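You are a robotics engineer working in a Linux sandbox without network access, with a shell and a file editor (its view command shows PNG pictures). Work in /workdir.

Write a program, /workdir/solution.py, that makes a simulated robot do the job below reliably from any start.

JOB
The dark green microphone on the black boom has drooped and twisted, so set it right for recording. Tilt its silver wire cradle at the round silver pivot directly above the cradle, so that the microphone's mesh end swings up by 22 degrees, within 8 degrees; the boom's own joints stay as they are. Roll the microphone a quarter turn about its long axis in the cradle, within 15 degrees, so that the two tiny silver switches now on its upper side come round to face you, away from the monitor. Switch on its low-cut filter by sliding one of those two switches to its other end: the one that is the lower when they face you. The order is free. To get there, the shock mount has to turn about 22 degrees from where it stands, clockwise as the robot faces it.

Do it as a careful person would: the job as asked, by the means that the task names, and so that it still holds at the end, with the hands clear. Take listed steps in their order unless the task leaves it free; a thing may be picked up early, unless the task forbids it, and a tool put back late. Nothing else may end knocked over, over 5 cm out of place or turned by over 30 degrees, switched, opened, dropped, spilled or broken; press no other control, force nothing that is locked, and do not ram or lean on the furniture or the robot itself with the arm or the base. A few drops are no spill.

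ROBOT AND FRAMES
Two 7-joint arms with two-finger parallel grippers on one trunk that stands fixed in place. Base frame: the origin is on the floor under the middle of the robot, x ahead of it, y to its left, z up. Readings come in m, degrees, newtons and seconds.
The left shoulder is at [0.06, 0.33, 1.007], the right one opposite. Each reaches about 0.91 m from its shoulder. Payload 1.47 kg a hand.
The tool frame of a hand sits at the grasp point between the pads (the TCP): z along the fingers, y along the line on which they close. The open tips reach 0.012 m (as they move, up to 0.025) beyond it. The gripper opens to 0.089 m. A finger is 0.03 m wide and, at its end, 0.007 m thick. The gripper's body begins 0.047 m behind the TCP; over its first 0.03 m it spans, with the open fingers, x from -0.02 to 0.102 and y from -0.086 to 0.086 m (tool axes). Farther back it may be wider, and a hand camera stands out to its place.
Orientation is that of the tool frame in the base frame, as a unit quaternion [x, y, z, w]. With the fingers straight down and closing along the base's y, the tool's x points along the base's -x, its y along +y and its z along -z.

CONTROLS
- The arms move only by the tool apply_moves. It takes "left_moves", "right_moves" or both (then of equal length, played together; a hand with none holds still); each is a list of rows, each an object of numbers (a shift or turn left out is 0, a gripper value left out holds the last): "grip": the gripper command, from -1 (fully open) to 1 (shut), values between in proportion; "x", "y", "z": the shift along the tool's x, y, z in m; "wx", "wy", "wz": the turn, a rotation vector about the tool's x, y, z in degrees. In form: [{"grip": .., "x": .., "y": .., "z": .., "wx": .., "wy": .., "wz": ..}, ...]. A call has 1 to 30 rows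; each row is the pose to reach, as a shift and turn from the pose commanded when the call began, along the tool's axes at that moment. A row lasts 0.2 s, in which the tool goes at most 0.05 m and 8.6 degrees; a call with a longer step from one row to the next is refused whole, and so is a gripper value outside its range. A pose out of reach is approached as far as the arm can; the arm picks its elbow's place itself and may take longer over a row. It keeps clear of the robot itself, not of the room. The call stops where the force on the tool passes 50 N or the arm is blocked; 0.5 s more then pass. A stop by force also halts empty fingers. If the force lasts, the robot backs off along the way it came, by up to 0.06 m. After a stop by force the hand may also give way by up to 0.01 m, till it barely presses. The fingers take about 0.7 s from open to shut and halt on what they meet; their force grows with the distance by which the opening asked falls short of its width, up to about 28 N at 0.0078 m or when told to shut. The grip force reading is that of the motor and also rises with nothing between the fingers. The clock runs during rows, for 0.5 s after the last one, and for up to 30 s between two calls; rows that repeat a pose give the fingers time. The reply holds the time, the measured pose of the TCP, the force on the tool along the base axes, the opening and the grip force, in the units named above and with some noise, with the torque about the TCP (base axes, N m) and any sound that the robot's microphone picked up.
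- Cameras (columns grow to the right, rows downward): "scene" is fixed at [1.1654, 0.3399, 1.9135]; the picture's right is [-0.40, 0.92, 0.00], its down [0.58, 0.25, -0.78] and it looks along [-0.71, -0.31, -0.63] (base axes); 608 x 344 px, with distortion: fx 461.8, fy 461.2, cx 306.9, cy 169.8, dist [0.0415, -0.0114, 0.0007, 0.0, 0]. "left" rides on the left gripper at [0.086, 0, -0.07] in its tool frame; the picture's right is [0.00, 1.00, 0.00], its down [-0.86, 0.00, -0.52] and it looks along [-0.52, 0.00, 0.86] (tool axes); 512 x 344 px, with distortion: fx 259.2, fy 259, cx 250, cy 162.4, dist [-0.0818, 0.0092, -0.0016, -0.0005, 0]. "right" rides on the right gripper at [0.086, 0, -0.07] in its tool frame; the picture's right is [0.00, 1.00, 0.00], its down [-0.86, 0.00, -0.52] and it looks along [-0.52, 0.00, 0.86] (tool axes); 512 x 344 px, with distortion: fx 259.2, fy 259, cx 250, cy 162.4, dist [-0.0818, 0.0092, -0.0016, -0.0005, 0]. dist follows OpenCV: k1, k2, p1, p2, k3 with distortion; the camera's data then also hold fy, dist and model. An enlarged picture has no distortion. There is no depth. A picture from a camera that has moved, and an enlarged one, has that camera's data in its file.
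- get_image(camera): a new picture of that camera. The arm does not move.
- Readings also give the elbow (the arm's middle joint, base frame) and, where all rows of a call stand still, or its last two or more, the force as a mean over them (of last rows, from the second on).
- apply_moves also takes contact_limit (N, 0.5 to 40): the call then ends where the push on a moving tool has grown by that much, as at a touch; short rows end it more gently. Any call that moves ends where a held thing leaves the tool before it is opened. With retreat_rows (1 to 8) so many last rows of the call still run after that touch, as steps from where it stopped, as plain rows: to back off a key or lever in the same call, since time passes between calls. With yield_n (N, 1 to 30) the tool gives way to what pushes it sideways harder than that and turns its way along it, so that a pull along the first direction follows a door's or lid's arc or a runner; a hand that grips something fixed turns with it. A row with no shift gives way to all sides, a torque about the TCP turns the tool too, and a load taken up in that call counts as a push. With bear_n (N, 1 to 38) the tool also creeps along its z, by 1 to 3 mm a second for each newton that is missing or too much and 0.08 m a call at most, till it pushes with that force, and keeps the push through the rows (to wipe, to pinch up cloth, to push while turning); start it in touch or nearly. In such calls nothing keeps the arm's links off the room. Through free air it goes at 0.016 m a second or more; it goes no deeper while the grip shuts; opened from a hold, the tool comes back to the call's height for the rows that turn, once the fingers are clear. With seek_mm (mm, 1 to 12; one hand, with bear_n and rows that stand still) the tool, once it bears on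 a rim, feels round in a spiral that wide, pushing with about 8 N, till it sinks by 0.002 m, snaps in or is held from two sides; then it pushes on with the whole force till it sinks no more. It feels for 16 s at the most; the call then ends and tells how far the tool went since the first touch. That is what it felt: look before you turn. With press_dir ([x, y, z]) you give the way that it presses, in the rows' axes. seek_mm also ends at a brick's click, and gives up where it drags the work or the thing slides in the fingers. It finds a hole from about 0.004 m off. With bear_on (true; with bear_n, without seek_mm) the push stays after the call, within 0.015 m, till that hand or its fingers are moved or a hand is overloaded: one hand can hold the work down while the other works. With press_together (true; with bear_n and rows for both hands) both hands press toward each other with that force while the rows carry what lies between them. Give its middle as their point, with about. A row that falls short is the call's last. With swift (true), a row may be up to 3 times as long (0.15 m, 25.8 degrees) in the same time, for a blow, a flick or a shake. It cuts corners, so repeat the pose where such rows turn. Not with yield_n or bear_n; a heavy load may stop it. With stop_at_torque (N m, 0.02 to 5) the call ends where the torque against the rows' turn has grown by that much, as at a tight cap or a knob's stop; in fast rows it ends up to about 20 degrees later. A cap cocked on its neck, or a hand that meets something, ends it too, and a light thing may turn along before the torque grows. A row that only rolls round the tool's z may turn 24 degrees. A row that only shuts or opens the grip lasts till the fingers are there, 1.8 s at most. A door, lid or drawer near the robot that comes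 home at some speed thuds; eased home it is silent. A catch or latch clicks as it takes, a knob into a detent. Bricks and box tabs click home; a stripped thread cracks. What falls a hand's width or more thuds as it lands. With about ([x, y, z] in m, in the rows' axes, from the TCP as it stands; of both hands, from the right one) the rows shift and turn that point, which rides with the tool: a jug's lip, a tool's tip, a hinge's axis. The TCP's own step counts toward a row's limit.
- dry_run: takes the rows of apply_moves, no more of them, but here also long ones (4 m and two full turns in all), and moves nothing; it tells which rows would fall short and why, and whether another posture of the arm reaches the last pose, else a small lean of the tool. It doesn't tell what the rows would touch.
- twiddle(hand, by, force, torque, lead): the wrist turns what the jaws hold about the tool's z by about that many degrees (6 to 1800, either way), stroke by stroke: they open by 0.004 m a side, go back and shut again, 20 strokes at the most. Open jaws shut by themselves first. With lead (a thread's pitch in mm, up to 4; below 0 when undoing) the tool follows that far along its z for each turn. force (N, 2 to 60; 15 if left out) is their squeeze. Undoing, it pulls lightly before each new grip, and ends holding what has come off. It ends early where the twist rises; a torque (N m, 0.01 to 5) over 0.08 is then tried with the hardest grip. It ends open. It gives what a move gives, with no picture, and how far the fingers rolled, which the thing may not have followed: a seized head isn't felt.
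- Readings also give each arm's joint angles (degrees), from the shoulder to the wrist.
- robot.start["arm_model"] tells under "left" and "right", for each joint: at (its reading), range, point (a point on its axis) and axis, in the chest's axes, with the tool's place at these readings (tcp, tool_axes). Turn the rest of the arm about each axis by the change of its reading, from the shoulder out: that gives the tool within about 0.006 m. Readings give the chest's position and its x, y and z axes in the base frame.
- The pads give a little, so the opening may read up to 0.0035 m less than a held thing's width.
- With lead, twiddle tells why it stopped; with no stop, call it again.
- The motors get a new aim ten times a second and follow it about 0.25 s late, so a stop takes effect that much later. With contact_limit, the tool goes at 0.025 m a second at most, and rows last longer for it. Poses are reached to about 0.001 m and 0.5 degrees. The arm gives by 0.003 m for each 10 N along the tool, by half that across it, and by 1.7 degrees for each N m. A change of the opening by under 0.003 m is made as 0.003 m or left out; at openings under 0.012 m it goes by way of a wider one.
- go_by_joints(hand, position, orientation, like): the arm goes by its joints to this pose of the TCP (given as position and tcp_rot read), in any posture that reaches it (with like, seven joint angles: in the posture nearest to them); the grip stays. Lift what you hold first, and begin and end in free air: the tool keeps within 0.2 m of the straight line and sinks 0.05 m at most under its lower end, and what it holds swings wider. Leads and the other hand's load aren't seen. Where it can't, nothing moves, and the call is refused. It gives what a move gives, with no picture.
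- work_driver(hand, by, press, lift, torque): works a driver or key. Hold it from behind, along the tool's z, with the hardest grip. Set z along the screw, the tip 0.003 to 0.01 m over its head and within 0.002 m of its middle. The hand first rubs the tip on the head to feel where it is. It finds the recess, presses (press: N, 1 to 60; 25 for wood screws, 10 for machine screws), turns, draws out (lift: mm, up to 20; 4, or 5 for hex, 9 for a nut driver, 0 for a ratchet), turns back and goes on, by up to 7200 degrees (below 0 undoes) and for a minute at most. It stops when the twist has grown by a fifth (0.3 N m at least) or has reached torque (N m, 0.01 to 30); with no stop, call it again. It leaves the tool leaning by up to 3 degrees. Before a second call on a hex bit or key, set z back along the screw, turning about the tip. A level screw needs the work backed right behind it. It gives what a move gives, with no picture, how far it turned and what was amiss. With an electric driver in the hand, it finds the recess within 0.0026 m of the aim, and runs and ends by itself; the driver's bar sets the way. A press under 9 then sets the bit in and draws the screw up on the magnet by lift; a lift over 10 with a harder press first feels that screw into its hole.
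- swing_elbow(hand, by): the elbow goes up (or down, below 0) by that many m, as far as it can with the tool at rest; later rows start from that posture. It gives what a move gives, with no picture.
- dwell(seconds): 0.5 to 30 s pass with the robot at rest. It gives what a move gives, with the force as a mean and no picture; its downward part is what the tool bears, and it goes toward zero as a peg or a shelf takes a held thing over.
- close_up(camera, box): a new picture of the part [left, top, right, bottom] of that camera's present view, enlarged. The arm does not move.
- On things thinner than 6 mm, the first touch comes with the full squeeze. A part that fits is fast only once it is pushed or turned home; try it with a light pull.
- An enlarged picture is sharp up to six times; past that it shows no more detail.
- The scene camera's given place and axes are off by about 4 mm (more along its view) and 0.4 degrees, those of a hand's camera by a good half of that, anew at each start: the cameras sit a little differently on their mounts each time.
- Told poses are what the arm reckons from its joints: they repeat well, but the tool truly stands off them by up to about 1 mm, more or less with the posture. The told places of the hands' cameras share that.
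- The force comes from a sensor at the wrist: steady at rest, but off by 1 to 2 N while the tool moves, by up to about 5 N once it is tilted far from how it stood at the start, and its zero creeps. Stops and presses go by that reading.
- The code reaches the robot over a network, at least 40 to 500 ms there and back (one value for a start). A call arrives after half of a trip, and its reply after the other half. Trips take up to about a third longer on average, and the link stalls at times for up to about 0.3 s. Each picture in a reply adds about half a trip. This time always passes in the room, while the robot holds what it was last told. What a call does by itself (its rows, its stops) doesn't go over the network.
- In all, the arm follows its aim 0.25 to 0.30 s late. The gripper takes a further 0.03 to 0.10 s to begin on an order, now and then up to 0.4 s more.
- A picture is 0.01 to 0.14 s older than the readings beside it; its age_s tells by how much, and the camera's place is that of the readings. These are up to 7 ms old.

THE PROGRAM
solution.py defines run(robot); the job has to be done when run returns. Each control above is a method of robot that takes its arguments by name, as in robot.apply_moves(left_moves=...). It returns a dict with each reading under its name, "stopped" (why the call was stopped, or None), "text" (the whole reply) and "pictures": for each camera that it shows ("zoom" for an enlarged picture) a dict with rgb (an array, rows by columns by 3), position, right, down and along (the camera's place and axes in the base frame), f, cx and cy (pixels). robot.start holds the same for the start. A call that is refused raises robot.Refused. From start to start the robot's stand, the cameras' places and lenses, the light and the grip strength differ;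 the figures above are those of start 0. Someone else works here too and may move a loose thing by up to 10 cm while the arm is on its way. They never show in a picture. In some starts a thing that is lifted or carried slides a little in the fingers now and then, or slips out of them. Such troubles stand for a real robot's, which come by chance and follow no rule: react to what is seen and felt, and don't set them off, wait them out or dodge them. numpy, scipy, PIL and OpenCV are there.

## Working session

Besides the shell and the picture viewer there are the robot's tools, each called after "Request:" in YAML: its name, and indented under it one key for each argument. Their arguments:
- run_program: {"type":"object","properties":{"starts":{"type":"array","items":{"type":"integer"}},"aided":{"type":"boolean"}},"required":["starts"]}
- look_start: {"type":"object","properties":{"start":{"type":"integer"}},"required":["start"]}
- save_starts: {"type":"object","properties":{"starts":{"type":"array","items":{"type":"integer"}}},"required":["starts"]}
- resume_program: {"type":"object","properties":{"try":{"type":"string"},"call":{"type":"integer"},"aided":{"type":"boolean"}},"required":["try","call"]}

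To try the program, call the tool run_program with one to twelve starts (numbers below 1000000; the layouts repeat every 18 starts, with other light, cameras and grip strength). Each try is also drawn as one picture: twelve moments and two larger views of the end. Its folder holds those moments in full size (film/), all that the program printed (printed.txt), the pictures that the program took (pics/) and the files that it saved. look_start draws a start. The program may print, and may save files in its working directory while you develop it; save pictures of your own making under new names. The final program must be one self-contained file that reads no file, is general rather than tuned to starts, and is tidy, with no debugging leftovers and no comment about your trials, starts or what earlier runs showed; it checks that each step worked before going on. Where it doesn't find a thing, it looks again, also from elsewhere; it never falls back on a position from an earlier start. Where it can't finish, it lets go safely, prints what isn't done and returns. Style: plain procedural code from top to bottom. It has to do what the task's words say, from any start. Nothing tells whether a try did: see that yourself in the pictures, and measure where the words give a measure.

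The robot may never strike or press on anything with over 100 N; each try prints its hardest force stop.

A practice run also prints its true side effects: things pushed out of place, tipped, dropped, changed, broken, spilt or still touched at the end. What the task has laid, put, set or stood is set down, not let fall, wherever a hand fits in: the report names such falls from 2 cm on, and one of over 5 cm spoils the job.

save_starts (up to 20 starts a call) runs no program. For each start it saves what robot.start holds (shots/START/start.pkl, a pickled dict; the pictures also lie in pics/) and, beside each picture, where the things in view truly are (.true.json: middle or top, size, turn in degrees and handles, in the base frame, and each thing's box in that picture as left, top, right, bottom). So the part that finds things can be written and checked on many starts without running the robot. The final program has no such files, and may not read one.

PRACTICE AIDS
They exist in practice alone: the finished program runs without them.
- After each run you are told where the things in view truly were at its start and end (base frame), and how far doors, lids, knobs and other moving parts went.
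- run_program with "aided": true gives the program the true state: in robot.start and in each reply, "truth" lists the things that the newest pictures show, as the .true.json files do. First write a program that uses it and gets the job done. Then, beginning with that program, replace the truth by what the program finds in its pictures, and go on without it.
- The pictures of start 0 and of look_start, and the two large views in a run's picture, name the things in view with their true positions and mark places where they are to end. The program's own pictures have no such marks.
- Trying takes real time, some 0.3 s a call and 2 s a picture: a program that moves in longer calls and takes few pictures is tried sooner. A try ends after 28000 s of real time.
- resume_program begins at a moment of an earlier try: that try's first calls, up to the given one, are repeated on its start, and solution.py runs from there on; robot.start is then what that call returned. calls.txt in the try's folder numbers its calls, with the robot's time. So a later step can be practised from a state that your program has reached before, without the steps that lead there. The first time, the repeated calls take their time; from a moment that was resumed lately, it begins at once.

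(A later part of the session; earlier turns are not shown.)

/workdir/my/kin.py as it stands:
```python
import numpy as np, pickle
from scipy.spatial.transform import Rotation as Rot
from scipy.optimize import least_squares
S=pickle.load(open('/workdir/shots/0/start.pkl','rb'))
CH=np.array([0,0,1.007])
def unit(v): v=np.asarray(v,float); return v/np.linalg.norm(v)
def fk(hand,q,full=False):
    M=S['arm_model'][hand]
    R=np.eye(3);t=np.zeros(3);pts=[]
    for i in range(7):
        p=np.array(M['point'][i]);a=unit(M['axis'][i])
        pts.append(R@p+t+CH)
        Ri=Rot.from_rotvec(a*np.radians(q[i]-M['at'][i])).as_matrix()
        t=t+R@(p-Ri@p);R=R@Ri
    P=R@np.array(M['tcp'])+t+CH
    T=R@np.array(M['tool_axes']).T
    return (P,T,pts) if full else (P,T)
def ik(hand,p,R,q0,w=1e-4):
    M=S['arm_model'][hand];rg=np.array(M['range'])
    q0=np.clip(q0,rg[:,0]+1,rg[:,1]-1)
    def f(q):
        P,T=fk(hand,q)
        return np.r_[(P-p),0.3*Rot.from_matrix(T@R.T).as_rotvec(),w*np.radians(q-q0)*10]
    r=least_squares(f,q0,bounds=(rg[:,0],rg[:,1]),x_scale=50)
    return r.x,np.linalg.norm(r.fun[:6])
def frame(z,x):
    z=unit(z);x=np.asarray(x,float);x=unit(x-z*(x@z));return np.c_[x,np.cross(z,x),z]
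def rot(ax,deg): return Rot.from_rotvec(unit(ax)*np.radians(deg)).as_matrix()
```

Request:
run_program:
  starts: [0]
  aided: true

```text
start 0: the program ran to its end; ended at 11 s after 8 calls; force stops 0; side effects: none; picture: runs/003_start0/film.png
truly, at the start (base frame, m): shock mount middle [0.755, -0.095, 1.276], turned to 22.0 degrees (shut -25.0, open 25.0); microphone middle [0.728, -0.016, 1.165], turned to 90.0 degrees (shut -90.0, open 90.0)
truly, at the end (base frame, m): shock mount middle [0.755, -0.095, 1.276], turned to 22.0 degrees (shut -25.0, open 25.0); microphone middle [0.728, -0.016, 1.165], turned to 90.0 degrees (shut -90.0, open 90.0); low cut switch middle [0.724, 0.001, 1.183], slid to -0.003 (shut -0.003, open 0.003); pad switch middle [0.744, -0.001, 1.178], slid to -0.003 (shut -0.003, open 0.003); boom head middle [0.791, -0.089, 1.39], turned to -0.0 degrees (shut -25.0, open 25.0); microphone cable middle [0.773, -0.153, 1.386]; upper boom arm middle [0.798, -0.303, 1.348], turned to 0.0 degrees (shut -40.0, open 60.0)
truly, parts that move: shock mount turns from -25 (shut) to 25 (open) degrees: 22 at the start, 22 to 22 on the way, 22 at the end; microphone turns from -90 (shut) to 90 (open) degrees: 90 at the start, 90 to 90 on the way, 90 at the end; boom head turns from -25 (shut) to 25 (open) degrees: -0 at the start, -0 to -0 on the way, -0 at the end; upper boom arm turns from -40 (shut) to 60 (open) degrees: 0 at the start, 0 to 0 on the way, 0 at the end; low cut switch slides from -3 (shut) to 3 (open) mm: -3 at the start, -3 to -3 on the way, -3 at the end; pad switch slides from -3 (shut) to 3 (open) mm: -3 at the start, -3 to -3 on the way, -3 at the end
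[{'name': 'shock mount', 'centre': [0.755, -0.095, 1.276], 'handles': [[0.719, -0.088, 1.306]], 'moves': 'turns', 'axis': [-0.98, -0.14, 0.15], 'pivot': [0.779, -0.066, 1.339], 'now': 22.0, 'shut_open': [-25.0, 25.0]}, {'name': 'microphone', 'centre': [0.728, -0.016, 1.165], 'handles': [[0.732, -0.036, 1.191]], 'moves': 'turns', 'axis': [-0.15, 0.6, -0.78], 'pivot': [0.742, -0.071, 1.237], 'now': 90.0, 'shut_open': [-90.0, 90.0]}]
[-0.97877729 -0.13982533  0.14981285] [-0.15068719  0.60274877 -0.78357341] [-0.01929223  0.79068009  0.6119255 ]
refused it found no way there; nothing moved
clock: 4.6
left_position: [0.6076, 0.0673, 1.2056]
left_tcp_rot: [0.686, -0.205, 0.669, 0.199]
left_ft_force: [-2.2, -0.6, -0.6]
left_moment: [-0.02, -0.05, 0.26]
left_width: 0.0888
left_grasp_force: 0.1
left_joint angles: [-44.8, -22.7, 62.4, 119.2, 142.1, 28.3, -125.1]
left_elbow: [0.028, 0.233, 1.287]
right_position: [0.3269, -0.3304, 1.2291]
right_tcp_rot: [0.0, 1.0, 0.0, 0.0]
right_ft_force: [-0.1, 0.1, 0.0]
right_moment: [-0.01, 0.0, 0.0]
right_width: 0.0888
right_grasp_force: 0.0
right_joint angles: [60.4, -40.2, -28.5, 99.2, -20.1, 116.1, -151.2]
right_elbow: [0.006, -0.4759, 1.26]
chest position: [0.0, 0.0, 1.007]
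chest axes: [[1.0, 0.0, 0.0], [0.0, 1.0, 0.0], [0.0, 0.0, 1.0]]
clock: 9.3
left_position: [0.6883, 0.0754, 1.2344]
left_tcp_rot: [0.871, 0.21, 0.204, 0.395]
left_ft_force: [-0.7, 0.1, -0.4]
left_moment: [-0.02, -0.09, 0.05]
left_width: 0.0888
left_grasp_force: 0.0
left_joint angles: [21.8, 11.0, -7.2, 81.8, 39.6, 46.7, 25.4]
left_elbow: [0.1621, 0.296, 1.2848]
right_position: [0.3269, -0.3304, 1.2291]
right_tcp_rot: [0.0, 1.0, 0.0, 0.0]
right_ft_force: [0.0, -0.2, -0.2]
right_moment: [0.03, 0.0, 0.0]
right_width: 0.0888
right_grasp_force: 0.1
right_joint angles: [60.4, -40.2, -28.5, 99.2, -20.1, 116.1, -151.2]
right_elbow: [0.006, -0.4759, 1.26]
chest position: [0.0, 0.0, 1.007]
chest axes: [[1.0, 0.0, 0.0], [0.0, 1.0, 0.0], [0.0, 0.0, 1.0]]
```

```bash
cd /workdir; ls runs/003_start0 runs/003_start0/*/; cat runs/003_start0/calls.txt; cat runs/003_start0/pics/*zoom*.json; python3 -c "
import cv2,glob
for f in sorted(glob.glob('runs/003_start0/pics/*.png')): print(f,cv2.imread(f).shape)"
```

```text
runs/003_start0:
calls.txt
film
film.png
log.pkl
pics
printed.txt
solution.py

runs/003_start0/film/:
00_0s.png
01_0s.png
02_5s.png
03_5s.png
04_5s.png
05_5s.png
06_10s.png
07_10s.png
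08_10s.png
09_10s.png
10_11s.png
11_11s.png

runs/003_start0/pics/:
000_left.json
000_left.png
000_right.json
000_right.png
000_scene.json
000_scene.png
003_left.json
003_left.png
004_zoom.json
004_zoom.png
007_left.json
007_left.png
008_zoom.json
008_zoom.png
009_zoom.json
009_zoom.png
1 4.6 s go_by_joints
2 4.9 s get_image
3 5.3 s close_up
4 9.3 s go_by_joints
5 9.6 s get_image
6 10.0 s close_up
7 10.4 s close_up
{"position": [0.5501, 0.1035, 1.2942], "right": [-0.5466, -0.8374, -0.0041], "down": [-0.4492, 0.2974, -0.8424], "along": [0.7067, -0.4587, -0.5388], "f": 679.0, "cx": 255.7, "cy": 165.4, "age_s": 0.05}{"position": [0.7224, 0.1625, 1.2943], "right": [0.2059, -0.5996, 0.7733], "down": [-0.9784, -0.1421, 0.1503], "along": [0.0197, -0.7876, -0.6159], "f": 679.0, "cx": 255.7, "cy": 165.4, "age_s": 0.05}{"position": [0.7223, 0.1625, 1.2943], "right": [0.2058, -0.5996, 0.7734], "down": [-0.9784, -0.1421, 0.1502], "along": [0.0198, -0.7876, -0.6158], "f": 1622.6, "cx": 255.6, "cy": 171.7, "age_s": 0.04}runs/003_start0/pics/000_left.png (344, 512, 3)
runs/003_start0/pics/000_right.png (344, 512, 3)
runs/003_start0/pics/000_scene.png (344, 608, 3)
runs/003_start0/pics/003_left.png (344, 512, 3)
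runs/003_start0/pics/004_zoom.png (346, 512, 3)
runs/003_start0/pics/007_left.png (344, 512, 3)
runs/003_start0/pics/008_zoom.png (346, 512, 3)
runs/003_start0/pics/009_zoom.png (346, 512, 3)
```

View /workdir/runs/003_start0/film.png

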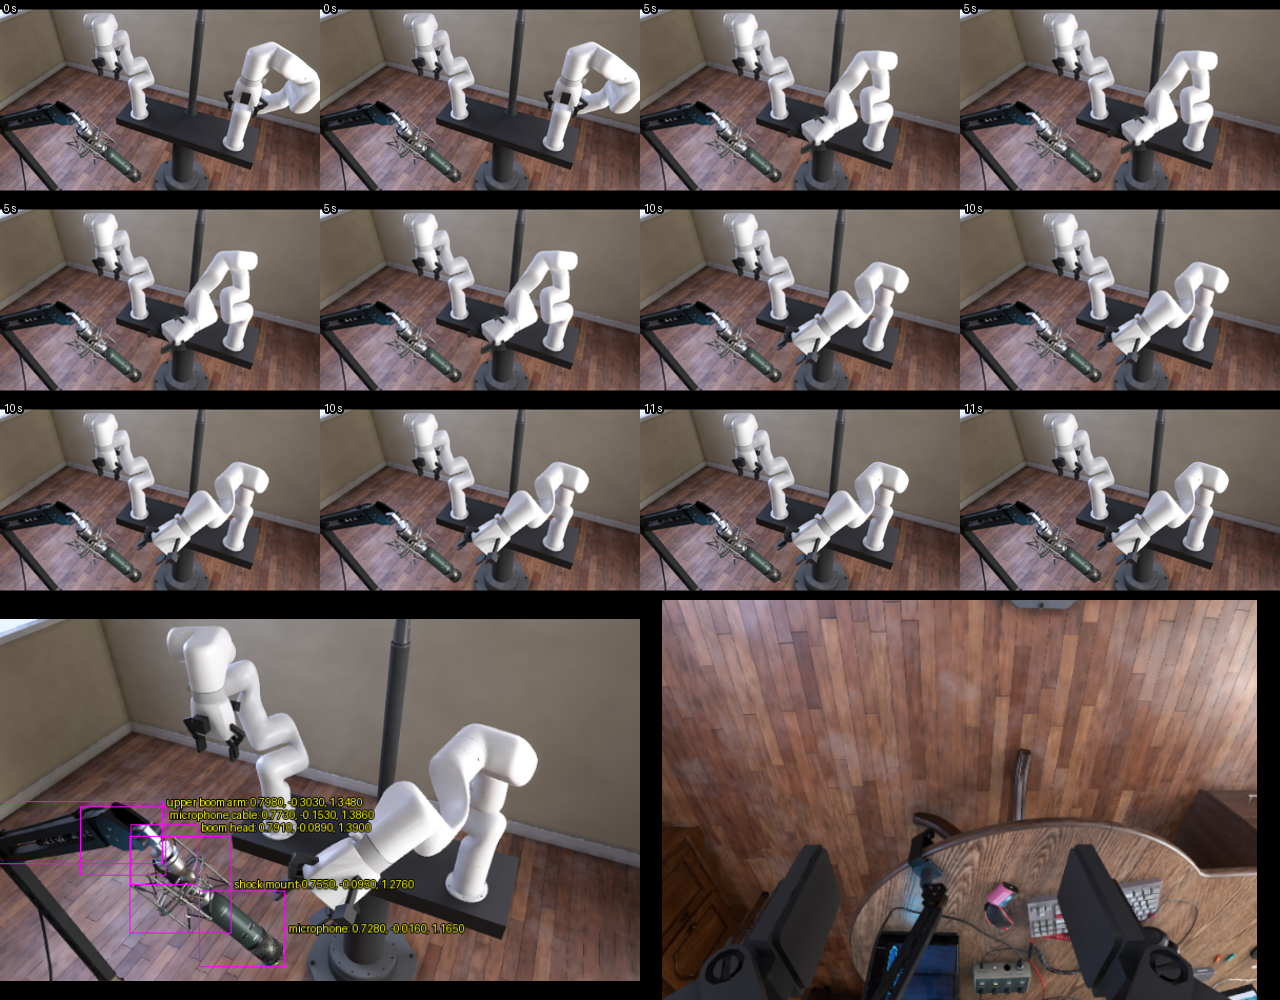

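```bash
cd /workdir; cat > my/mont.py <<'EOF'
import cv2,sys,glob,numpy as np,os
def mont(files,out,cols=3,w=512,h=346,s=1):
    ims=[]
    for f in files:
        m=cv2.imread(f) if isinstance(f,str) else f
        k=min(w*s/m.shape[1],h*s/m.shape[0])
        if abs(k-1)>0.01:m=cv2.resize(m,None,fx=k,fy=k,interpolation=cv2.INTER_CUBIC if k>1 else cv2.INTER_AREA)
        c=np.zeros((int(h*s),int(w*s),3),np.uint8);m=m[:c.shape[0],:c.shape[1]];c[:m.shape[0],:m.shape[1]]=m
        if isinstance(f,str):cv2.putText(c,'/'.join(f.split('/')[-3::2]),(3,14),0,0.45,(0,255,255),1)
        ims.append(c)
    while len(ims)%cols: ims.append(np.zeros_like(ims[0]))
    cv2.imwrite(out,np.vstack([np.hstack(ims[i:i+cols]) for i in range(0,len(ims),cols)]))
if __name__=='__main__':
    mont(sys.argv[4:],sys.argv[1],int(sys.argv[2]),s=float(sys.argv[3]))
EOF
python3 my/mont.py my/a.png 3 1.2 runs/003_start0/pics/00[3-9]*.png; python3 -c "
import pickle
for r in pickle.load(open('runs/003_start0/log.pkl','rb')):
    print([k for k in r if k!='pictures']); print(r['text']); print(r['truth'])
" | tail -8
```

```text
taken
[{'name': 'shock mount', 'centre': [0.755, -0.095, 1.276], 'handles': [[0.719, -0.088, 1.306]], 'moves': 'turns', 'axis': [-0.98, -0.14, 0.15], 'pivot': [0.779, -0.066, 1.339], 'now': 22.0, 'shut_open': [-25.0, 25.0]}, {'name': 'microphone', 'centre': [0.728, -0.016, 1.165], 'handles': [[0.732, -0.036, 1.191]], 'moves': 'turns', 'axis': [-0.15, 0.6, -0.78], 'pivot': [0.742, -0.071, 1.237], 'now': 90.0, 'shut_open': [-90.0, 90.0]}, {'name': 'low cut switch', 'centre': [0.724, 0.001, 1.183], 'handles': [[0.724, 0.003, 1.185]], 'moves': 'slides', 'axis': [0.99, 0.12, -0.1], 'now': -0.003, 'shut_open': [-0.003, 0.003]}, {'name': 'pad switch', 'centre': [0.744, -0.001, 1.178], 'handles':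 [[0.745, 0.0, 1.178]], 'moves': 'slides', 'axis': [0.69, -0.5, -0.52], 'now': -0.003, 'shut_open': [-0.003, 0.003]}, {'name': 'boom head', 'centre': [0.791, -0.089, 1.39], 'moves': 'turns', 'axis': [1.0, 0.0, 0.0], 'pivot': [0.798, -0.105, 1.426], 'now': -0.0, 'shut_open': [-25.0, 25.0]}, {'name': 'microphone cable', 'centre': [0.773, -0.153, 1.386], 'corners': [[0.798, -0.226, 1.43], [0.768, -0.113, 1.392], [0.762, -0.113, 1.382], [0.798, -0.226, 1.43]], 'top_z': 1.433}, {'name': 'upper boom arm', 'centre': [0.798, -0.303, 1.348], 'handles': [[0.798, -0.299, 1.351]], 'moves': 'turns', 'axis': [1.0, 0.0, 0.0], 'pivot': [0.798, -0.509, 1.244], 'now': 0.0, 'shut_open': [-40.0, 60.0]}]
['stopped', 'text', '2.62 times; it has an f, cx and cy of its own', 'truth']
2.62 times; it has an f, cx and cy of its own
[{'name': 'shock mount', 'centre': [0.755, -0.095, 1.276], 'handles': [[0.719, -0.088, 1.306]], 'moves': 'turns', 'axis': [-0.98, -0.14, 0.15], 'pivot': [0.779, -0.066, 1.339], 'now': 22.0, 'shut_open': [-25.0, 25.0]}, {'name': 'microphone', 'centre': [0.728, -0.016, 1.165], 'handles': [[0.732, -0.036, 1.191]], 'moves': 'turns', 'axis': [-0.15, 0.6, -0.78], 'pivot': [0.742, -0.071, 1.237], 'now': 90.0, 'shut_open': [-90.0, 90.0]}, {'name': 'low cut switch', 'centre': [0.724, 0.001, 1.183], 'handles': [[0.724, 0.003, 1.185]], 'moves': 'slides', 'axis': [0.99, 0.12, -0.1], 'now': -0.003, 'shut_open': [-0.003, 0.003]}, {'name': 'pad switch', 'centre': [0.744, -0.001, 1.178], 'handles': [[0.745, 0.0, 1.178]], 'moves': 'slides', 'axis': [0.69, -0.5, -0.52], 'now': -0.003, 'shut_open': [-0.003, 0.003]}, {'name': 'boom head', 'centre': [0.791, -0.089, 1.39], 'moves': 'turns', 'axis': [1.0, 0.0, 0.0], 'pivot': [0.798, -0.105, 1.426], 'now': -0.0, 'shut_open': [-25.0, 25.0]}, {'name':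 'microphone cable', 'centre': [0.773, -0.153, 1.386], 'corners': [[0.798, -0.226, 1.43], [0.768, -0.113, 1.392], [0.762, -0.113, 1.382], [0.798, -0.226, 1.43]], 'top_z': 1.433}, {'name': 'upper boom arm', 'centre': [0.798, -0.303, 1.348], 'handles': [[0.798, -0.299, 1.351]], 'moves': 'turns', 'axis': [1.0, 0.0, 0.0], 'pivot': [0.798, -0.509, 1.244], 'now': 0.0, 'shut_open': [-40.0, 60.0]}]
['stopped', 'text', '6.26 times; it has an f, cx and cy of its own', 'truth']
6.26 times; it has an f, cx and cy of its own
[{'name': 'shock mount', 'centre': [0.755, -0.095, 1.276], 'handles': [[0.719, -0.088, 1.306]], 'moves': 'turns', 'axis': [-0.98, -0.14, 0.15], 'pivot': [0.779, -0.066, 1.339], 'now': 22.0, 'shut_open': [-25.0, 25.0]}, {'name': 'microphone', 'centre': [0.728, -0.016, 1.165], 'handles': [[0.732, -0.036, 1.191]], 'moves': 'turns', 'axis': [-0.15, 0.6, -0.78], 'pivot': [0.742, -0.071, 1.237], 'now': 90.0, 'shut_open': [-90.0, 90.0]}, {'name': 'low cut switch', 'centre': [0.724, 0.001, 1.183], 'handles': [[0.724, 0.003, 1.185]], 'moves': 'slides', 'axis': [0.99, 0.12, -0.1], 'now': -0.003, 'shut_open': [-0.003, 0.003]}, {'name': 'pad switch', 'centre': [0.744, -0.001, 1.178], 'handles': [[0.745, 0.0, 1.178]], 'moves': 'slides', 'axis': [0.69, -0.5, -0.52], 'now': -0.003, 'shut_open': [-0.003, 0.003]}, {'name': 'boom head', 'centre': [0.791, -0.089, 1.39], 'moves': 'turns', 'axis': [1.0, 0.0, 0.0], 'pivot': [0.798, -0.105, 1.426], 'now': -0.0, 'shut_open': [-25.0, 25.0]}, {'name': 'microphone cable', 'centre': [0.773, -0.153, 1.386], 'corners': [[0.798, -0.226, 1.43], [0.768, -0.113, 1.392], [0.762, -0.113, 1.382], [0.798, -0.226, 1.43]], 'top_z': 1.433}, {'name': 'upper boom arm', 'centre': [0.798, -0.303, 1.348], 'handles': [[0.798, -0.299, 1.351]], 'moves': 'turns',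 'axis': [1.0, 0.0, 0.0], 'pivot': [0.798, -0.509, 1.244], 'now': 0.0, 'shut_open': [-40.0, 60.0]}]
```

View /workdir/my/a.png

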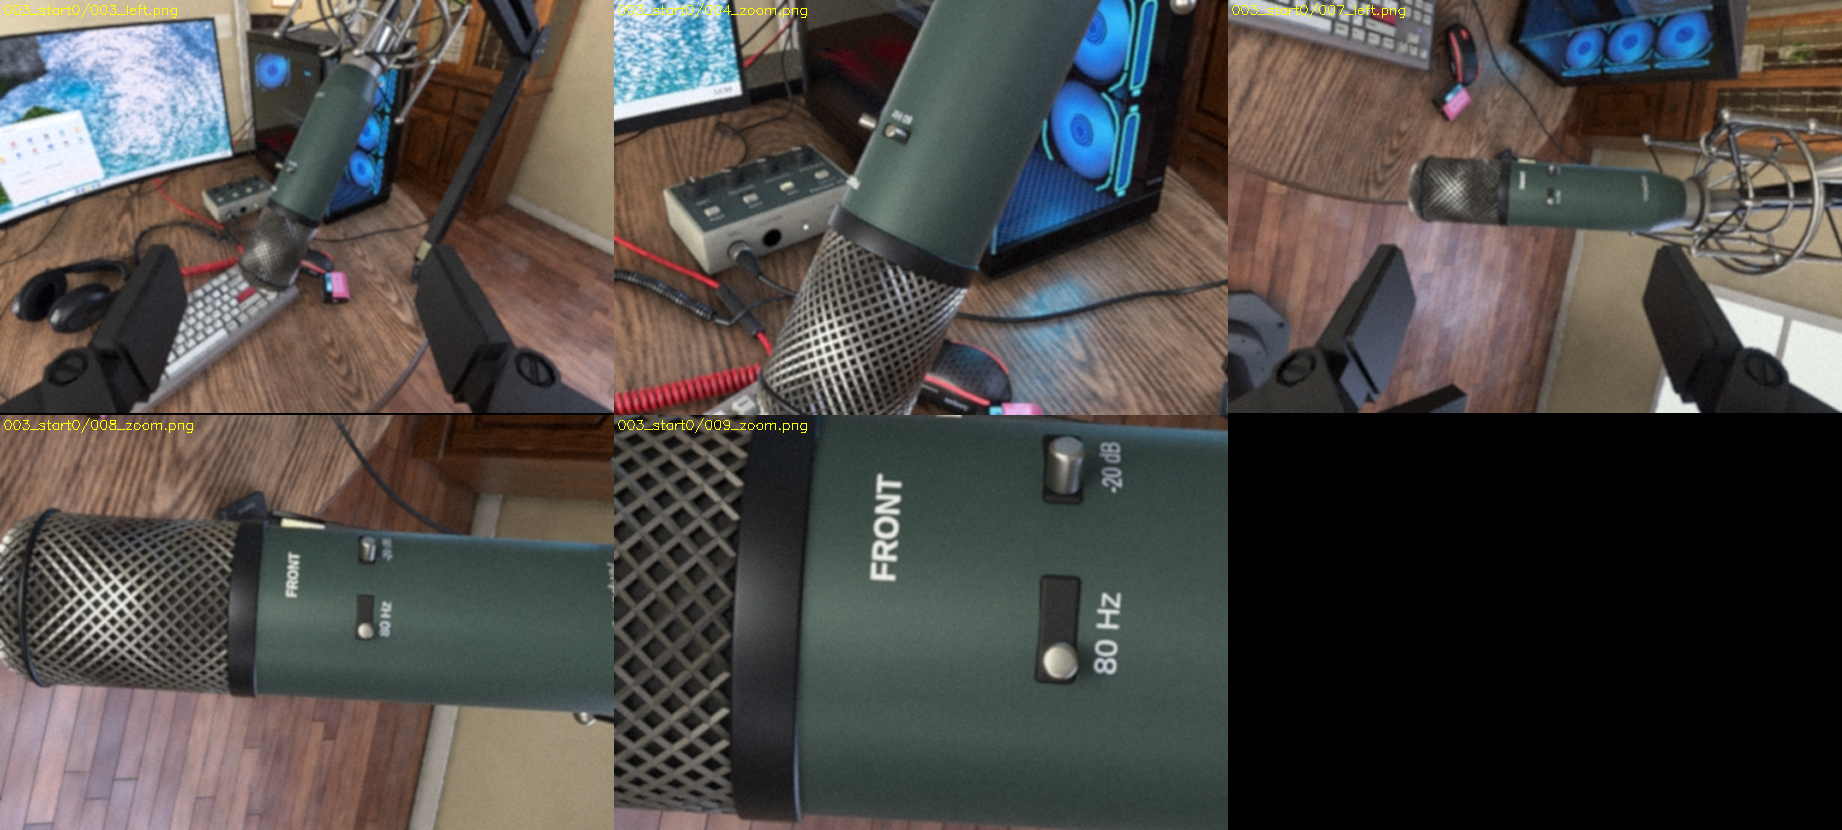

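```bash
cd /workdir/my; cat > ikstudy.py <<'EOF'
from kin import *
np.set_printoptions(precision=1,suppress=True,linewidth=150)
a=unit([-0.98,-0.14,0.15]);m=unit([-0.15,0.6,-0.78]);u=unit(np.cross(m,a));u*=np.sign(u[2])
rng=np.random.default_rng(0)
for off in ([0,0,0],[-.05,-.05,0]):
  Q=np.array([0.742,-0.071,1.237])+off;P=np.array([0.779,-0.066,1.339])+off
  G=Q+0.058*m
  R0=frame(-u,m)
  path=[(G+0.12*u+0.03*m,R0),(G+0.04*u+0.03*m,R0),(G,R0)]
  for k in range(1,10): path.append((G,rot(m,-10*k)@R0))
  R1=path[-1][1]
  for k in range(1,4): T=rot(a,-22*k/3);path.append((P+T@(G-P),T@R1))
  path.append((path[-1][0]+0.12*a,path[-1][1]))
  hand='left'
  rg=np.array(S['arm_model'][hand]['range'])
  for t in range(12):
    q=np.array(S['arm_model'][hand]['at']) if t==0 else rng.uniform(rg[:,0],rg[:,1])*0.7
    q,e=ik(hand,*path[0],q,1e-5)
    if e>1e-3: continue
    qs=[q];es=[]
    for p,R in path[1:]:
        q,e=ik(hand,p,R,q);qs.append(q);es.append(e)
    qs=np.array(qs)
    print(qs[0],qs[-2],'err %.4f'%max(es),'margin %.0f'%np.min(np.minimum(qs-rg[:,0],rg[:,1]-qs)),'step %.0f'%np.abs(np.diff(qs,axis=0)).max())
  print()
EOF
python3 ikstudy.py
```

```text
(no output)
```

```bash
cd /workdir/my; python3 -c "
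from kin import *
np.set_printoptions(precision=3,suppress=True)
P,T=fk('left',[21.8, 11.0, -7.2, 81.8, 39.6, 46.7, 25.4]);print(P,Rot.from_matrix(T).as_quat())
P,T=fk('left',[-44.8, -22.7, 62.4, 119.2, 142.1, 28.3, -125.1]);print(P,Rot.from_matrix(T).as_quat())
print(ik('left',P,T,np.array(S['arm_model']['left']['at']),1e-5))
a=unit([-0.98,-0.14,0.15]);m=unit([-0.15,0.6,-0.78]);u=unit(np.cross(m,a));u*=np.sign(u[2])
print(frame(-u,m))
Q=np.array([0.742,-0.071,1.237]);G=Q+0.058*m
print(ik('left',G+0.12*u,frame(-u,m),np.array([21.8, 11.0, -7.2, 81.8, 39.6, 46.7, 25.4]),1e-5))
print(ik('left',G+0.12*u,frame(-u,m),np.array([21.8, 11.0, -7.2, 81.8, 39.6, 46.7, 115.4]),1e-5))
print(ik('left',G,frame(-u,m),np.array([21.8, 11.0, -7.2, 81.8, 39.6, 46.7, -65.4]),1e-5))
"
```

```text
[0.688 0.075 1.235] [0.87  0.21  0.205 0.395]
[0.608 0.067 1.205] [ 0.686 -0.204  0.669  0.199]
(array([125.199, -43.97 , -73.671, 128.413,  28.435, -42.466, -65.856]), np.float64(2.3772393005844962e-07))
[[-0.151  0.988  0.019]
 [ 0.603  0.107 -0.791]
 [-0.784 -0.108 -0.612]]
(array([ -5.005,  52.417,  60.224,  22.915,  -0.143,  85.567, 127.608]), np.float64(0.04763172383329816))
(array([ -5.001,  52.413,  60.196,  22.914,  -0.118,  85.567, 127.603]), np.float64(0.047631725743754946))
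(array([  5.073,  57.768,  54.457,  22.913,  -0.17 ,  77.647, 127.612]), np.float64(0.03275898595896949))
```

```bash
cd /workdir/my; cat > ikstudy.py <<'EOF'
from kin import *
import sys
np.set_printoptions(precision=0,suppress=True,linewidth=150)
a=unit([-0.98,-0.14,0.15]);m=unit([-0.15,0.6,-0.78]);u=unit(np.cross(m,a));u*=np.sign(u[2])
rng=np.random.default_rng(0)
for off in ([0,0,0],[-.05,-.05,0]):
 for th in (20,35,):
  print(off,th)
  Q=np.array([0.742,-0.071,1.237])+off;P=np.array([0.779,-0.066,1.339])+off
  G=Q+0.058*m
  R0=rot(m,-th)@frame(-u,m);z=R0[:,2]
  path=[(G-0.12*z+0.03*m,R0),(G-0.04*z+0.03*m,R0),(G,R0)]
  for k in range(1,10): path.append((G,rot(m,-10*k)@R0))
  R1=path[-1][1]
  for k in range(1,4): T=rot(a,-22*k/3);path.append((P+T@(G-P),T@R1))
  path.append((path[-1][0]-0.12*path[-1][1][:,2],path[-1][1]))
  hand='left'
  rg=np.array(S['arm_model'][hand]['range'])
  for t in range(8):
    q=np.array(S['arm_model'][hand]['at']) if t==0 else rng.uniform(rg[:,0],rg[:,1])*0.7
    q,e=ik(hand,*path[0],q,1e-5)
    if e>1e-3: continue
    qs=[q];es=[]
    for p,R in path[1:]:
        q,e=ik(hand,p,R,q);qs.append(q);es.append(e)
    qs=np.array(qs)
    print(qs[0],qs[-2],'err %.4f'%max(es),'margin %.0f'%np.min(np.minimum(qs-rg[:,0],rg[:,1]-qs)),'step %.0f'%np.abs(np.diff(qs,axis=0)).max())
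  print()
EOF
python3 ikstudy.py
```

```text
[0, 0, 0] 20
[ 56.  35. -77.  67.  85.  85. 102.] [  59.  118. -149.   84.   96.   42.  151.] err 0.0315 margin 0 step 31
[-35.  34.  75.  71.  -3.  53. 132.] [  59.  118. -149.   84.   96.   42.  151.] err 0.0315 margin 0 step 57

[0, 0, 0] 35
[ 34.   4. -14.  93.  38.  36. 115.] [  59.  118. -145.   80.   67.   35.  175.] err 0.0835 margin 0 step 43
[ 71.   7. -55.  92.  45.  39. 111.] [  59.  118. -145.   80.   67.   35.  175.] err 0.0835 margin 0 step 43
[-48.  50. 103.  91. -56.  44. 170.] [  59.  118. -145.   80.   67.   35.  175.] err 0.0835 margin 0 step 52
[ 24.   4.  -3.  93.  37.  35. 116.] [  59.  118. -145.   80.   67.   35.  175.] err 0.0835 margin 0 step 43

[-0.05, -0.05, 0] 20
[ 141.  -22. -106.   83.   10.   47.  130.] [ 173.  -83.  -65.   95. -175.  100.  175.] err 0.2499 margin 0 step 132
[ 35.  10. -18.  81.  46.  57. 112.] [  68.  118. -146.   86.   87.   45.  154.] err 0.0391 margin 0 step 47

[-0.05, -0.05, 0] 35
[ 140.  -63.  -64.   96.  -80.   59. -174.] [ 175.  -63.  -97.   92. -175.  107. -147.] err 0.0903 margin 0 step 18
[ 16.  56. 136.  24.  64. -83. -21.] [ 55.  72. -30.  27.  90. -66.  48.] err 0.0987 margin 12 step 29
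[  7.  50. 104.  31. 100. -74. -16.] [ 55.  72. -30.  27.  90. -66.  48.] err 0.0987 margin 16 step 19
[-42.  -3.  69. 100.  34.  31. 123.] [  68.  118. -143.   83.   61.   39.  175.] err 0.0876 margin 0 step 51
[ 85.  -2. -56. 101.  25.  29. 128.] [  68.  118. -143.   83.   61.   39.  175.] err 0.0876 margin 0 step 36
[ -43.   58.  113.   96.  -74.   53. -175.] [   9.   45.   57.   85. -149.  102. -131.] err 0.0057 margin 0 step 16
[-63. -13.  83.  98.  51.  38. 114.] [-109. -116.   41.   84.   58.   36.  175.] err 0.0890 margin 0 step 36
[ 21.  -1.   7. 100.  29.  30. 126.] [  68.  118. -143.   83.   61.   39.  175.] err 0.0876 margin 0 step 36
```

```bash
cd /workdir/my; cat > ikstudy.py <<'EOF'
from kin import *
import sys
np.set_printoptions(precision=0,suppress=True,linewidth=150)
a=unit([-0.98,-0.14,0.15]);m=unit([-0.15,0.6,-0.78]);u=unit(np.cross(m,a));u*=np.sign(u[2])
rng=np.random.default_rng(0)
for hand,sg,th,lean in (('left',-1,5,25),('left',-1,20,25),('left',-1,20,10),('right',1,60,0),('right',-1,60,20),('left',-1,0,90),('left',-1,90,90)):
 for off in ([0,0,0],[-.05,-.05,0]):
  print(hand,sg,th,lean,off)
  Q=np.array([0.742,-0.071,1.237])+off;P=np.array([0.779,-0.066,1.339])+off
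  G=Q+(0.058 if lean<80 else 0.15)*m
  l=np.radians(lean)
  R0=rot(m,-th)@frame(-u*np.cos(l)-m*np.sin(l),sg*(m*np.cos(l)-u*np.sin(l)));z=R0[:,2]
  path=[(G-0.12*z,R0),(G-0.04*z,R0),(G,R0)]
  for k in range(1,10): path.append((G,rot(m,-10*k)@R0))
  R1=path[-1][1]
  for k in range(1,4): T=rot(a,-22*k/3);path.append((P+T@(G-P),T@R1))
  path.append((path[-1][0]-0.06*path[-1][1][:,2],path[-1][1]))
  rg=np.array(S['arm_model'][hand]['range'])
  for t in range(4):
    q=np.array(S['arm_model'][hand]['at']) if t==0 else np.array([0,10,0,80,0,45,0])+rng.normal(0,30,7)
    q,e=ik(hand,*path[0],q,1e-5)
    if e>1e-3: continue
    qs=[q];es=[]
    for p,R in path[1:]:
        q,e=ik(hand,p,R,q);qs.append(q);es.append(e)
    qs=np.array(qs)
    print('  ',qs[0],qs[-2],'err %.4f'%max(es),'margin %.0f'%np.min(np.minimum(qs-rg[:,0],rg[:,1]-qs)),'step %.0f'%np.abs(np.diff(qs,axis=0)).max())
EOF
python3 ikstudy.py
```

```text
left -1 5 25 [0, 0, 0]
   [143. -69. -81.  70. -14.  52. -54.] [ 171.  -65.  -91.   86.   15.  -63. -148.] err 0.0512 margin 0 step 38
   [-38.  60.  89.  70.   3.  51. -63.] [ 13.  34.  29.  91.  26. -52. -99.] err 0.0000 margin 32 step 17
   [-14.  32.  28.  66.  63.  69. -87.] [  83.   85. -106.   88.  159.   21. -131.] err 0.0000 margin 0 step 51
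left -1 5 25 [-0.05, -0.05, 0]
   [137. -59. -85.  86.   0.  39. -59.] [ 175.  -63.  -91.   91.   16.  -70. -147.] err 0.0764 margin 0 step 35
   [ -2.  20.  14.  81.  75.  67. -92.] [  92.   80. -102.   88.  158.   12. -137.] err 0.0000 margin 0 step 40
   [ -0.  19.  12.  81.  76.  67. -92.] [  92.   80. -102.   88.  158.   12. -137.] err 0.0000 margin 0 step 40
   [ -3.  20.  16.  81.  74.  66. -92.] [  92.   80. -102.   88.  158.   12. -137.] err 0.0000 margin 0 step 40
left -1 20 25 [0, 0, 0]
   [129. -51. -86.  95.   7.  25. -68.] [ 175.  -75.  -89.   83.   -8.  -70. -151.] err 0.0874 margin 0 step 30
   [  17.   13.  -10.   90.   85.   58. -103.] [ 65.  53. -53.  88.  38. -49. -59.] err 0.0037 margin 0 step 79
   [-51.  52.  94.  96.   6.  24. -67.] [ 59.  48. -41.  86.  36. -53. -68.] err 0.0037 margin 30 step 69
left -1 20 25 [-0.05, -0.05, 0]
   [126. -44. -83. 105.  20.  16. -73.] [ 175.  -72.  -90.   92.   -5.  -76. -152.] err 0.1122 margin 0 step 27
   [   4.    5.   13.   99.   84.   48. -104.] [ 74.  50. -51.  90.  47. -51. -70.] err 0.0065 margin 0 step 80
   [ -10.    6.   28.   99.   83.   47. -104.] [ 74.  50. -51.  90.  47. -51. -70.] err 0.0065 margin 0 step 80
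   [ -16.    6.   34.   99.   82.   46. -104.] [ 74.  50. -51.  90.  47. -51. -70.] err 0.0065 margin 0 step 80
left -1 20 10 [0, 0, 0]
   [138. -49. -87.  79. -19.  44. -42.] [ 158.  -63.  -90.   97. -169.   82.   34.] err 0.0066 margin 0 step 49
   [-43.  42.  87.  80.  -5.  42. -49.] [  82.   84. -104.   97.    7.   -9.   16.] err 0.0000 margin 25 step 49
   [ 26.  16. -18.  76.  63.  61. -81.] [  56.   51.  -29.   66.   70.  -50. -106.] err 0.0336 margin 30 step 28
   [-39.  30.  72.  79.  18.  43. -62.] [  82.   85. -101.   96.   23.   -9.    1.] err 0.0000 margin 20 step 40
left -1 20 10 [-0.05, -0.05, 0]
   [ 55.  10. -42.  86.  65.  54. -80.] [  90.   92. -105.   96.   44.    0.  -15.] err 0.0000 margin 13 step 23
   [-25.  11.  51.  88.  46.  44. -73.] [  91.   88. -105.   99.   24.   -2.    1.] err 0.0000 margin 19 step 38
   [ -5.   8.  27.  87.  52.  47. -76.] [  91.   89. -105.   98.   30.   -2.   -4.] err 0.0000 margin 17 step 33
   [  2.   8.  19.  87.  53.  47. -76.] [  91.   90. -105.   98.   31.   -2.   -5.] err 0.0000 margin 16 step 31
right 1 60 0 [0, 0, 0]
   [ 68.  15. -28.  81. -58.  60. -67.] [  12.  111.  153.   46. -170.  -24. -111.] err 0.0001 margin 0 step 99
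   [ 25.  15.  25.  80. -73.  70. -64.] [  12.  111.  153.   46. -170.  -24. -111.] err 0.0001 margin 0 step 79
   [ 38.  14.   9.  80. -68.  67. -64.] [  12.  111.  153.   46. -170.  -24. -111.] err 0.0001 margin 0 step 88
right 1 60 0 [-0.05, -0.05, 0]
   [ 71.  -1. -26.  98. -68.  64. -62.] [ -12.  118.  120.   88.  -91.  -24. -175.] err 0.0119 margin 0 step 111
   [  3.  -1.  42.  98. -67.  63. -62.] [ -12.  118.  120.   88.  -91.  -24. -175.] err 0.0119 margin 0 step 87
   [-49. -21.  79. 100. -43.  48. -73.] [-129.  -65.  120.   80.   19.  -84.  -81.] err 0.0000 margin 0 step 26
   [ 21.  -1.  24.  98. -67.  64. -62.] [ -12.  118.  120.   88.  -91.  -24. -175.] err 0.0119 margin 0 step 87
right -1 60 20 [0, 0, 0]
   [ 60.  25. -11.  79. -82.  77. 131.] [ -16.   50.   78.   93. -175.   74.  175.] err 0.1811 margin 0 step 62
   [-85. -84.  69.  83.  28.  48.  82.] [-139.  -93.   88.   27.   90.  -54.   71.] err 0.0191 margin 16 step 36
   [ 59.  25. -10.  79. -83.  78. 131.] [ -16.   50.   78.   93. -175.   74.  175.] err 0.1811 margin 0 step 60
right -1 60 20 [-0.05, -0.05, 0]
   [  71.   75. -125.   39. -140.  -71. -100.] [  59.  118. -135.  104.   27.  -26. -175.] err 0.1156 margin 0 step 39
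   [-70. -81.  71. 104.  19.  38.  83.] [-124.  -78.  113.   69.   56.  -74.   91.] err 0.0000 margin 9 step 17
   [-72. -85.  68. 103.  27.  40.  77.] [-125.  -76.  118.   69.   52.  -76.   88.] err 0.0000 margin 7 step 18
   [ 53.  10.  -0.  98. -86.  81. 136.] [ -35.   49.   92.  113. -175.   79.  175.] err 0.1815 margin 0 step 78
left -1 0 90 [0, 0, 0]
   [ 142. -116.  -83.   82.   39.   56. -128.] [ 145. -111.  -61.   88.   -9.   35. -169.] err 0.0819 margin 0 step 20
   [  55.  118.  -94.   79. -100.   97.  -74.] [  43.  112. -117.   84. -118.   95. -143.] err 0.0000 margin 0 step 10
   [ -37.  118.   99.   82.   36.   55. -127.] [ -35.  112.  120.   88.  -11.   35. -168.] err 0.0629 margin 0 step 47
left -1 0 90 [-0.05, -0.05, 0]
   [ 140. -116.  -87.   93.   45.   51. -139.] [ 143. -113.  -65.  101.   -8.   23. -172.] err 0.1061 margin 0 step 11
left -1 90 90 [0, 0, 0]
left -1 90 90 [-0.05, -0.05, 0]
```

```bash
cd /workdir; cat > my/base.py <<'EOF'
import numpy as np, pickle, time
from scipy.spatial.transform import Rotation as Rot
np.set_printoptions(precision=4,suppress=True,linewidth=170)
def unit(v): v=np.asarray(v,float); return v/np.linalg.norm(v)
def frame(z,x):
    z=unit(z);x=np.asarray(x,float);x=unit(x-z*(x@z));return np.c_[x,np.cross(z,x),z]
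def rot(ax,deg): return Rot.from_rotvec(unit(ax)*np.radians(deg)).as_matrix()
CAMP=np.array([0.086,0,-0.07]); CAMZ=unit([-0.52,0,0.86]); CAMUP=unit([0.86,0,0.52])
def view(target,d,dist,up):
    R=frame(d,up)@frame(CAMZ,CAMUP).T
    return target-unit(d)*dist-R@CAMP,R
ST={}
def note(r):
    for k,v in r.items():
        if k.startswith('left_') or k.startswith('right_'): ST[k]=v
    ST['last']=r
    return r
def pose(h='left'): return np.array(ST[h+'_position']),Rot.from_quat(ST[h+'_tcp_rot']).as_matrix()
def rows_for(poses,h='left',grip=None):
    p0,R0=pose(h);rows=[]
    for p,R in poses:
        d=R0.T@(p-p0);w=np.degrees(Rot.from_matrix(R0.T@R).as_rotvec())
        row=dict(zip(('x','y','z','wx','wy','wz'),map(float,np.r_[d,w])))
        if grip is not None: row['grip']=grip
        rows.append(row)
    return rows
def line(p,R,h='left',step=0.03,turn=6,hold=1):
    p0,R0=pose(h);w=Rot.from_matrix(R0.T@R).as_rotvec()
    n=int(max(1,np.ceil(np.linalg.norm(p-p0)/step),np.ceil(np.degrees(np.linalg.norm(w))/turn)))
    return [(p0+(p-p0)*k/n,R0@Rot.from_rotvec(w*k/n).as_matrix()) for k in range(1,n+1)]+[(p,R)]*hold
def play(robot,poses,h='left',grip=None,**kw):
    for i in range(0,len(poses),30):
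        r=note(robot.apply_moves(**{h+'_moves':rows_for(poses[i:i+30],h,grip)},**kw))
        if r['stopped']: break
    return r
def goto(robot,p,R,h='left',like=None):
    kw={} if like is None else {'like':like}
    return note(robot.go_by_joints(hand=h,position=[float(x) for x in p],orientation=[float(x) for x in Rot.from_matrix(R).as_quat()],**kw))
def truth(r): return {t['name']:t for t in r.get('truth',[])}
def show(tag,r,h='left',B=None):
    F=np.array(r[h+'_ft_force']);M=np.array(r[h+'_moment'])
    if B is not None: F=B.T@F;M=B.T@M
    print(tag,r['stopped'],np.array(r[h+'_position']),'F',F.round(1),'M',M.round(2),'w',r[h+'_width'],r[h+'_grasp_force'],np.round(r[h+'_joint angles']),{k[:7]:t['now'] for k,t in truth(r).items() if 'now' in t})
EOF
cat > my/e1.py <<'EOF'
def run(robot):
    note(robot.start);T=truth(robot.start)
    mic=T['microphone'];sm=T['shock mount']
    a=unit(sm['axis']);m=unit(mic['axis']);Q=np.array(mic['pivot']);P=np.array(sm['pivot'])
    u=unit(np.cross(m,a));u*=np.sign(u[2]);f=np.cross(u,m);f*=np.sign(f@a)
    B=np.c_[f,u,m]
    G=Q+0.058*m
    R0=rot(m,-25)@frame(-u,m);z=R0[:,2]
    show('goto',goto(robot,G-0.12*z,R0,like=[20,5,0,90,40,40,115]),B=B)
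    t=time.time()
    r=play(robot,line(G-0.06*z,R0));print(r['text'],list(r['pictures']),time.time()-t)
    show('in',play(robot,line(G,R0,hold=3)),B=B)
    show('grip',play(robot,[pose()]*7,grip=1),B=B)
    for k in range(6):
        p,R=pose()
        show('roll',play(robot,[(p,rot(m,-j*2.5)@R) for j in (1,2,3,3,3)]),B=B)
    for k in range(4):
        p,R=pose()
        r=play(robot,[(P+rot(a,-j*1.8)@(p-P),rot(a,-j*1.8)@R) for j in (1,2,3,3,3)])
        show('tilt',r,B=B)
    print(r['text'])
    show('open',play(robot,[pose()]*6,grip=-1),B=B)
    p,R=pose()
    show('back',play(robot,line(p-0.1*R[:,2],R)),B=B)
EOF
cat my/base.py my/e1.py > solution.py
```

```text
(no output)
```

Request:
run_program:
  starts: [0]
  aided: true

```text
start 0: the program ran to its end; ended at 35 s after 16 calls; force stops 0; side effects: none; picture: runs/004_start0/film.png
truly, at the start (base frame, m): shock mount middle [0.755, -0.095, 1.276], turned to 22.0 degrees (shut -25.0, open 25.0); microphone middle [0.728, -0.016, 1.165], turned to 90.0 degrees (shut -90.0, open 90.0)
truly, at the end (base frame, m): shock mount middle [0.752, -0.071, 1.274], turned to 2.9 degrees (shut -25.0, open 25.0); microphone middle [0.725, 0.041, 1.197], turned to 47.2 degrees (shut -90.0, open 90.0); boom head middle [0.791, -0.088, 1.393], turned to 0.1 degrees (shut -25.0, open 25.0); microphone cable middle [0.772, -0.153, 1.375]; upper boom arm middle [0.798, -0.302, 1.35], turned to 0.4 degrees (shut -40.0, open 60.0)
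truly, parts that move: shock mount turns from -25 (shut) to 25 (open) degrees: 22 at the start, 2.9 to 22 on the way, 2.9 at the end; microphone turns from -90 (shut) to 90 (open) degrees: 90 at the start, 46 to 90 on the way, 47.2 at the end; boom head turns from -25 (shut) to 25 (open) degrees: -0 at the start, -0.1 to 0.1 on the way, 0.1 at the end; upper boom arm turns from -40 (shut) to 60 (open) degrees: 0 at the start, 0 to 0.4 on the way, 0.4 at the end; lower boom arm turns from -50 (shut) to 45 (open) degrees: 0 at the start, -0.2 to 0 on the way, -0.2 at the end
1, 'boom he': -0.0, 'upper b': 0.1, 'lower b': -0.1}
roll None [ 0.7338 -0.0353  1.1912] F [ 2.8 -0.7  0.4] M [ 0.1  -0.21 -0.16] w 0.0448 27.9 [ 57.  26. -36.  86.  -8.   5. 173.] {'shock m': 22.0, 'microph': 53.7, 'boom he': -0.0, 'upper b': 0.1, 'lower b': -0.1}
roll None [ 0.7332 -0.0357  1.1913] F [ 3.  -0.1  1. ] M [ 0.05 -0.22 -0.17] w 0.0448 27.6 [ 74.  36. -59.  87.   1.   3. 176.] {'shock m': 22.0, 'microph': 46.0, 'boom he': -0.1, 'upper b': 0.1, 'lower b': -0.2}
tilt None [ 0.731  -0.0252  1.1953] F [ 1.8 -3.4 -2.8] M [ 0.43  0.07 -0.15] w 0.0448 27.5 [ 75.  34. -60.  88.   4.   6. 168.] {'shock m': 18.1, 'microph': 46.8, 'boom he': -0.0, 'upper b': 0.3, 'lower b': -0.2}
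tilt None [ 0.7301 -0.012   1.2004] F [ 0.6 -4.2 -2. ] M [ 0.51  0.05 -0.19] w 0.0448 27.5 [ 76.  33. -61.  88.   7.   9. 160.] {'shock m': 13.0, 'microph': 47.0, 'boom he': 0.0, 'upper b': 0.3}
tilt None [0.7294 0.0015 1.2068] F [ 1.2 -4.4 -2.5] M [ 0.5   0.15 -0.24] w 0.0448 28.7 [ 76.  31. -61.  88.   4.  12. 155.] {'shock m': 7.7, 'microph': 47.2, 'boom he': 0.0, 'upper b': 0.3}
tilt None [0.7287 0.0133 1.2145] F [ 0.5 -4.4 -2.9] M [ 0.68  0.21 -0.22] w 0.0448 28.3 [ 76.  30. -62.  87.   2.  15. 151.] {'shock m': 2.9, 'microph': 47.2, 'boom he': 0.1, 'upper b': 0.4}
clock: 30.0
left_position: [0.7287, 0.0133, 1.2145]
left_tcp_rot: [0.424, 0.724, 0.229, 0.494]
left_ft_force: [0.0, -5.3, -0.4]
left_mean force: [0.11, -5.32, -0.52]
left_moment: [-0.64, -0.04, 0.37]
left_width: 0.0448
left_grasp_force: 28.3
left_joint angles: [75.9, 29.9, -62.0, 86.9, 2.0, 14.8, 151.4]
left_elbow: [0.1462, 0.1789, 1.249]
right_position: [0.327, -0.3306, 1.229]
right_tcp_rot: [0.0, 1.0, 0.0, 0.0]
right_ft_force: [0.1, -0.1, 0.0]
right_mean force: [0.05, -0.09, -0.03]
right_moment: [0.01, 0.02, 0.0]
right_width: 0.0888
right_grasp_force: 0.2
right_joint angles: [60.4, -40.2, -28.5, 99.2, -20.1, 116.1, -151.3]
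right_elbow: [0.006, -0.4759, 1.26]
left joints allow a turn about the tool's z of: [360.0, -60.0]
chest position: [0.0001, -0.0002, 1.007]
chest axes: [[1.0, 0.0, -0.0001], [0.0, 1.0, 0.0002], [0.0001, -0.0002, 1.0]]
open None [0.7288 0.0137 1.2148] F [ 2.3 -0.1  0.7] M [ 0.01 -0.14 -0.13] w 0.0888 0.0 [ 76.  30. -62.  87.   2.  15. 152.] {'shock m': 2.9, 'microph': 47.2, 'boom he': 0.1, 'upper b': 0.4}
back None [0.638  0.0267 1.2554] F [ 2.2 -0.3  0.7] M [ 0.01 -0.12 -0.16] w 0.0888 0.0 [115.  23. -96. 102.  -8.  18. 157.] {'shock m': 2.9, 'microph': 47.2, 'boom he': 0.1, 'upper b': 0.4}
```

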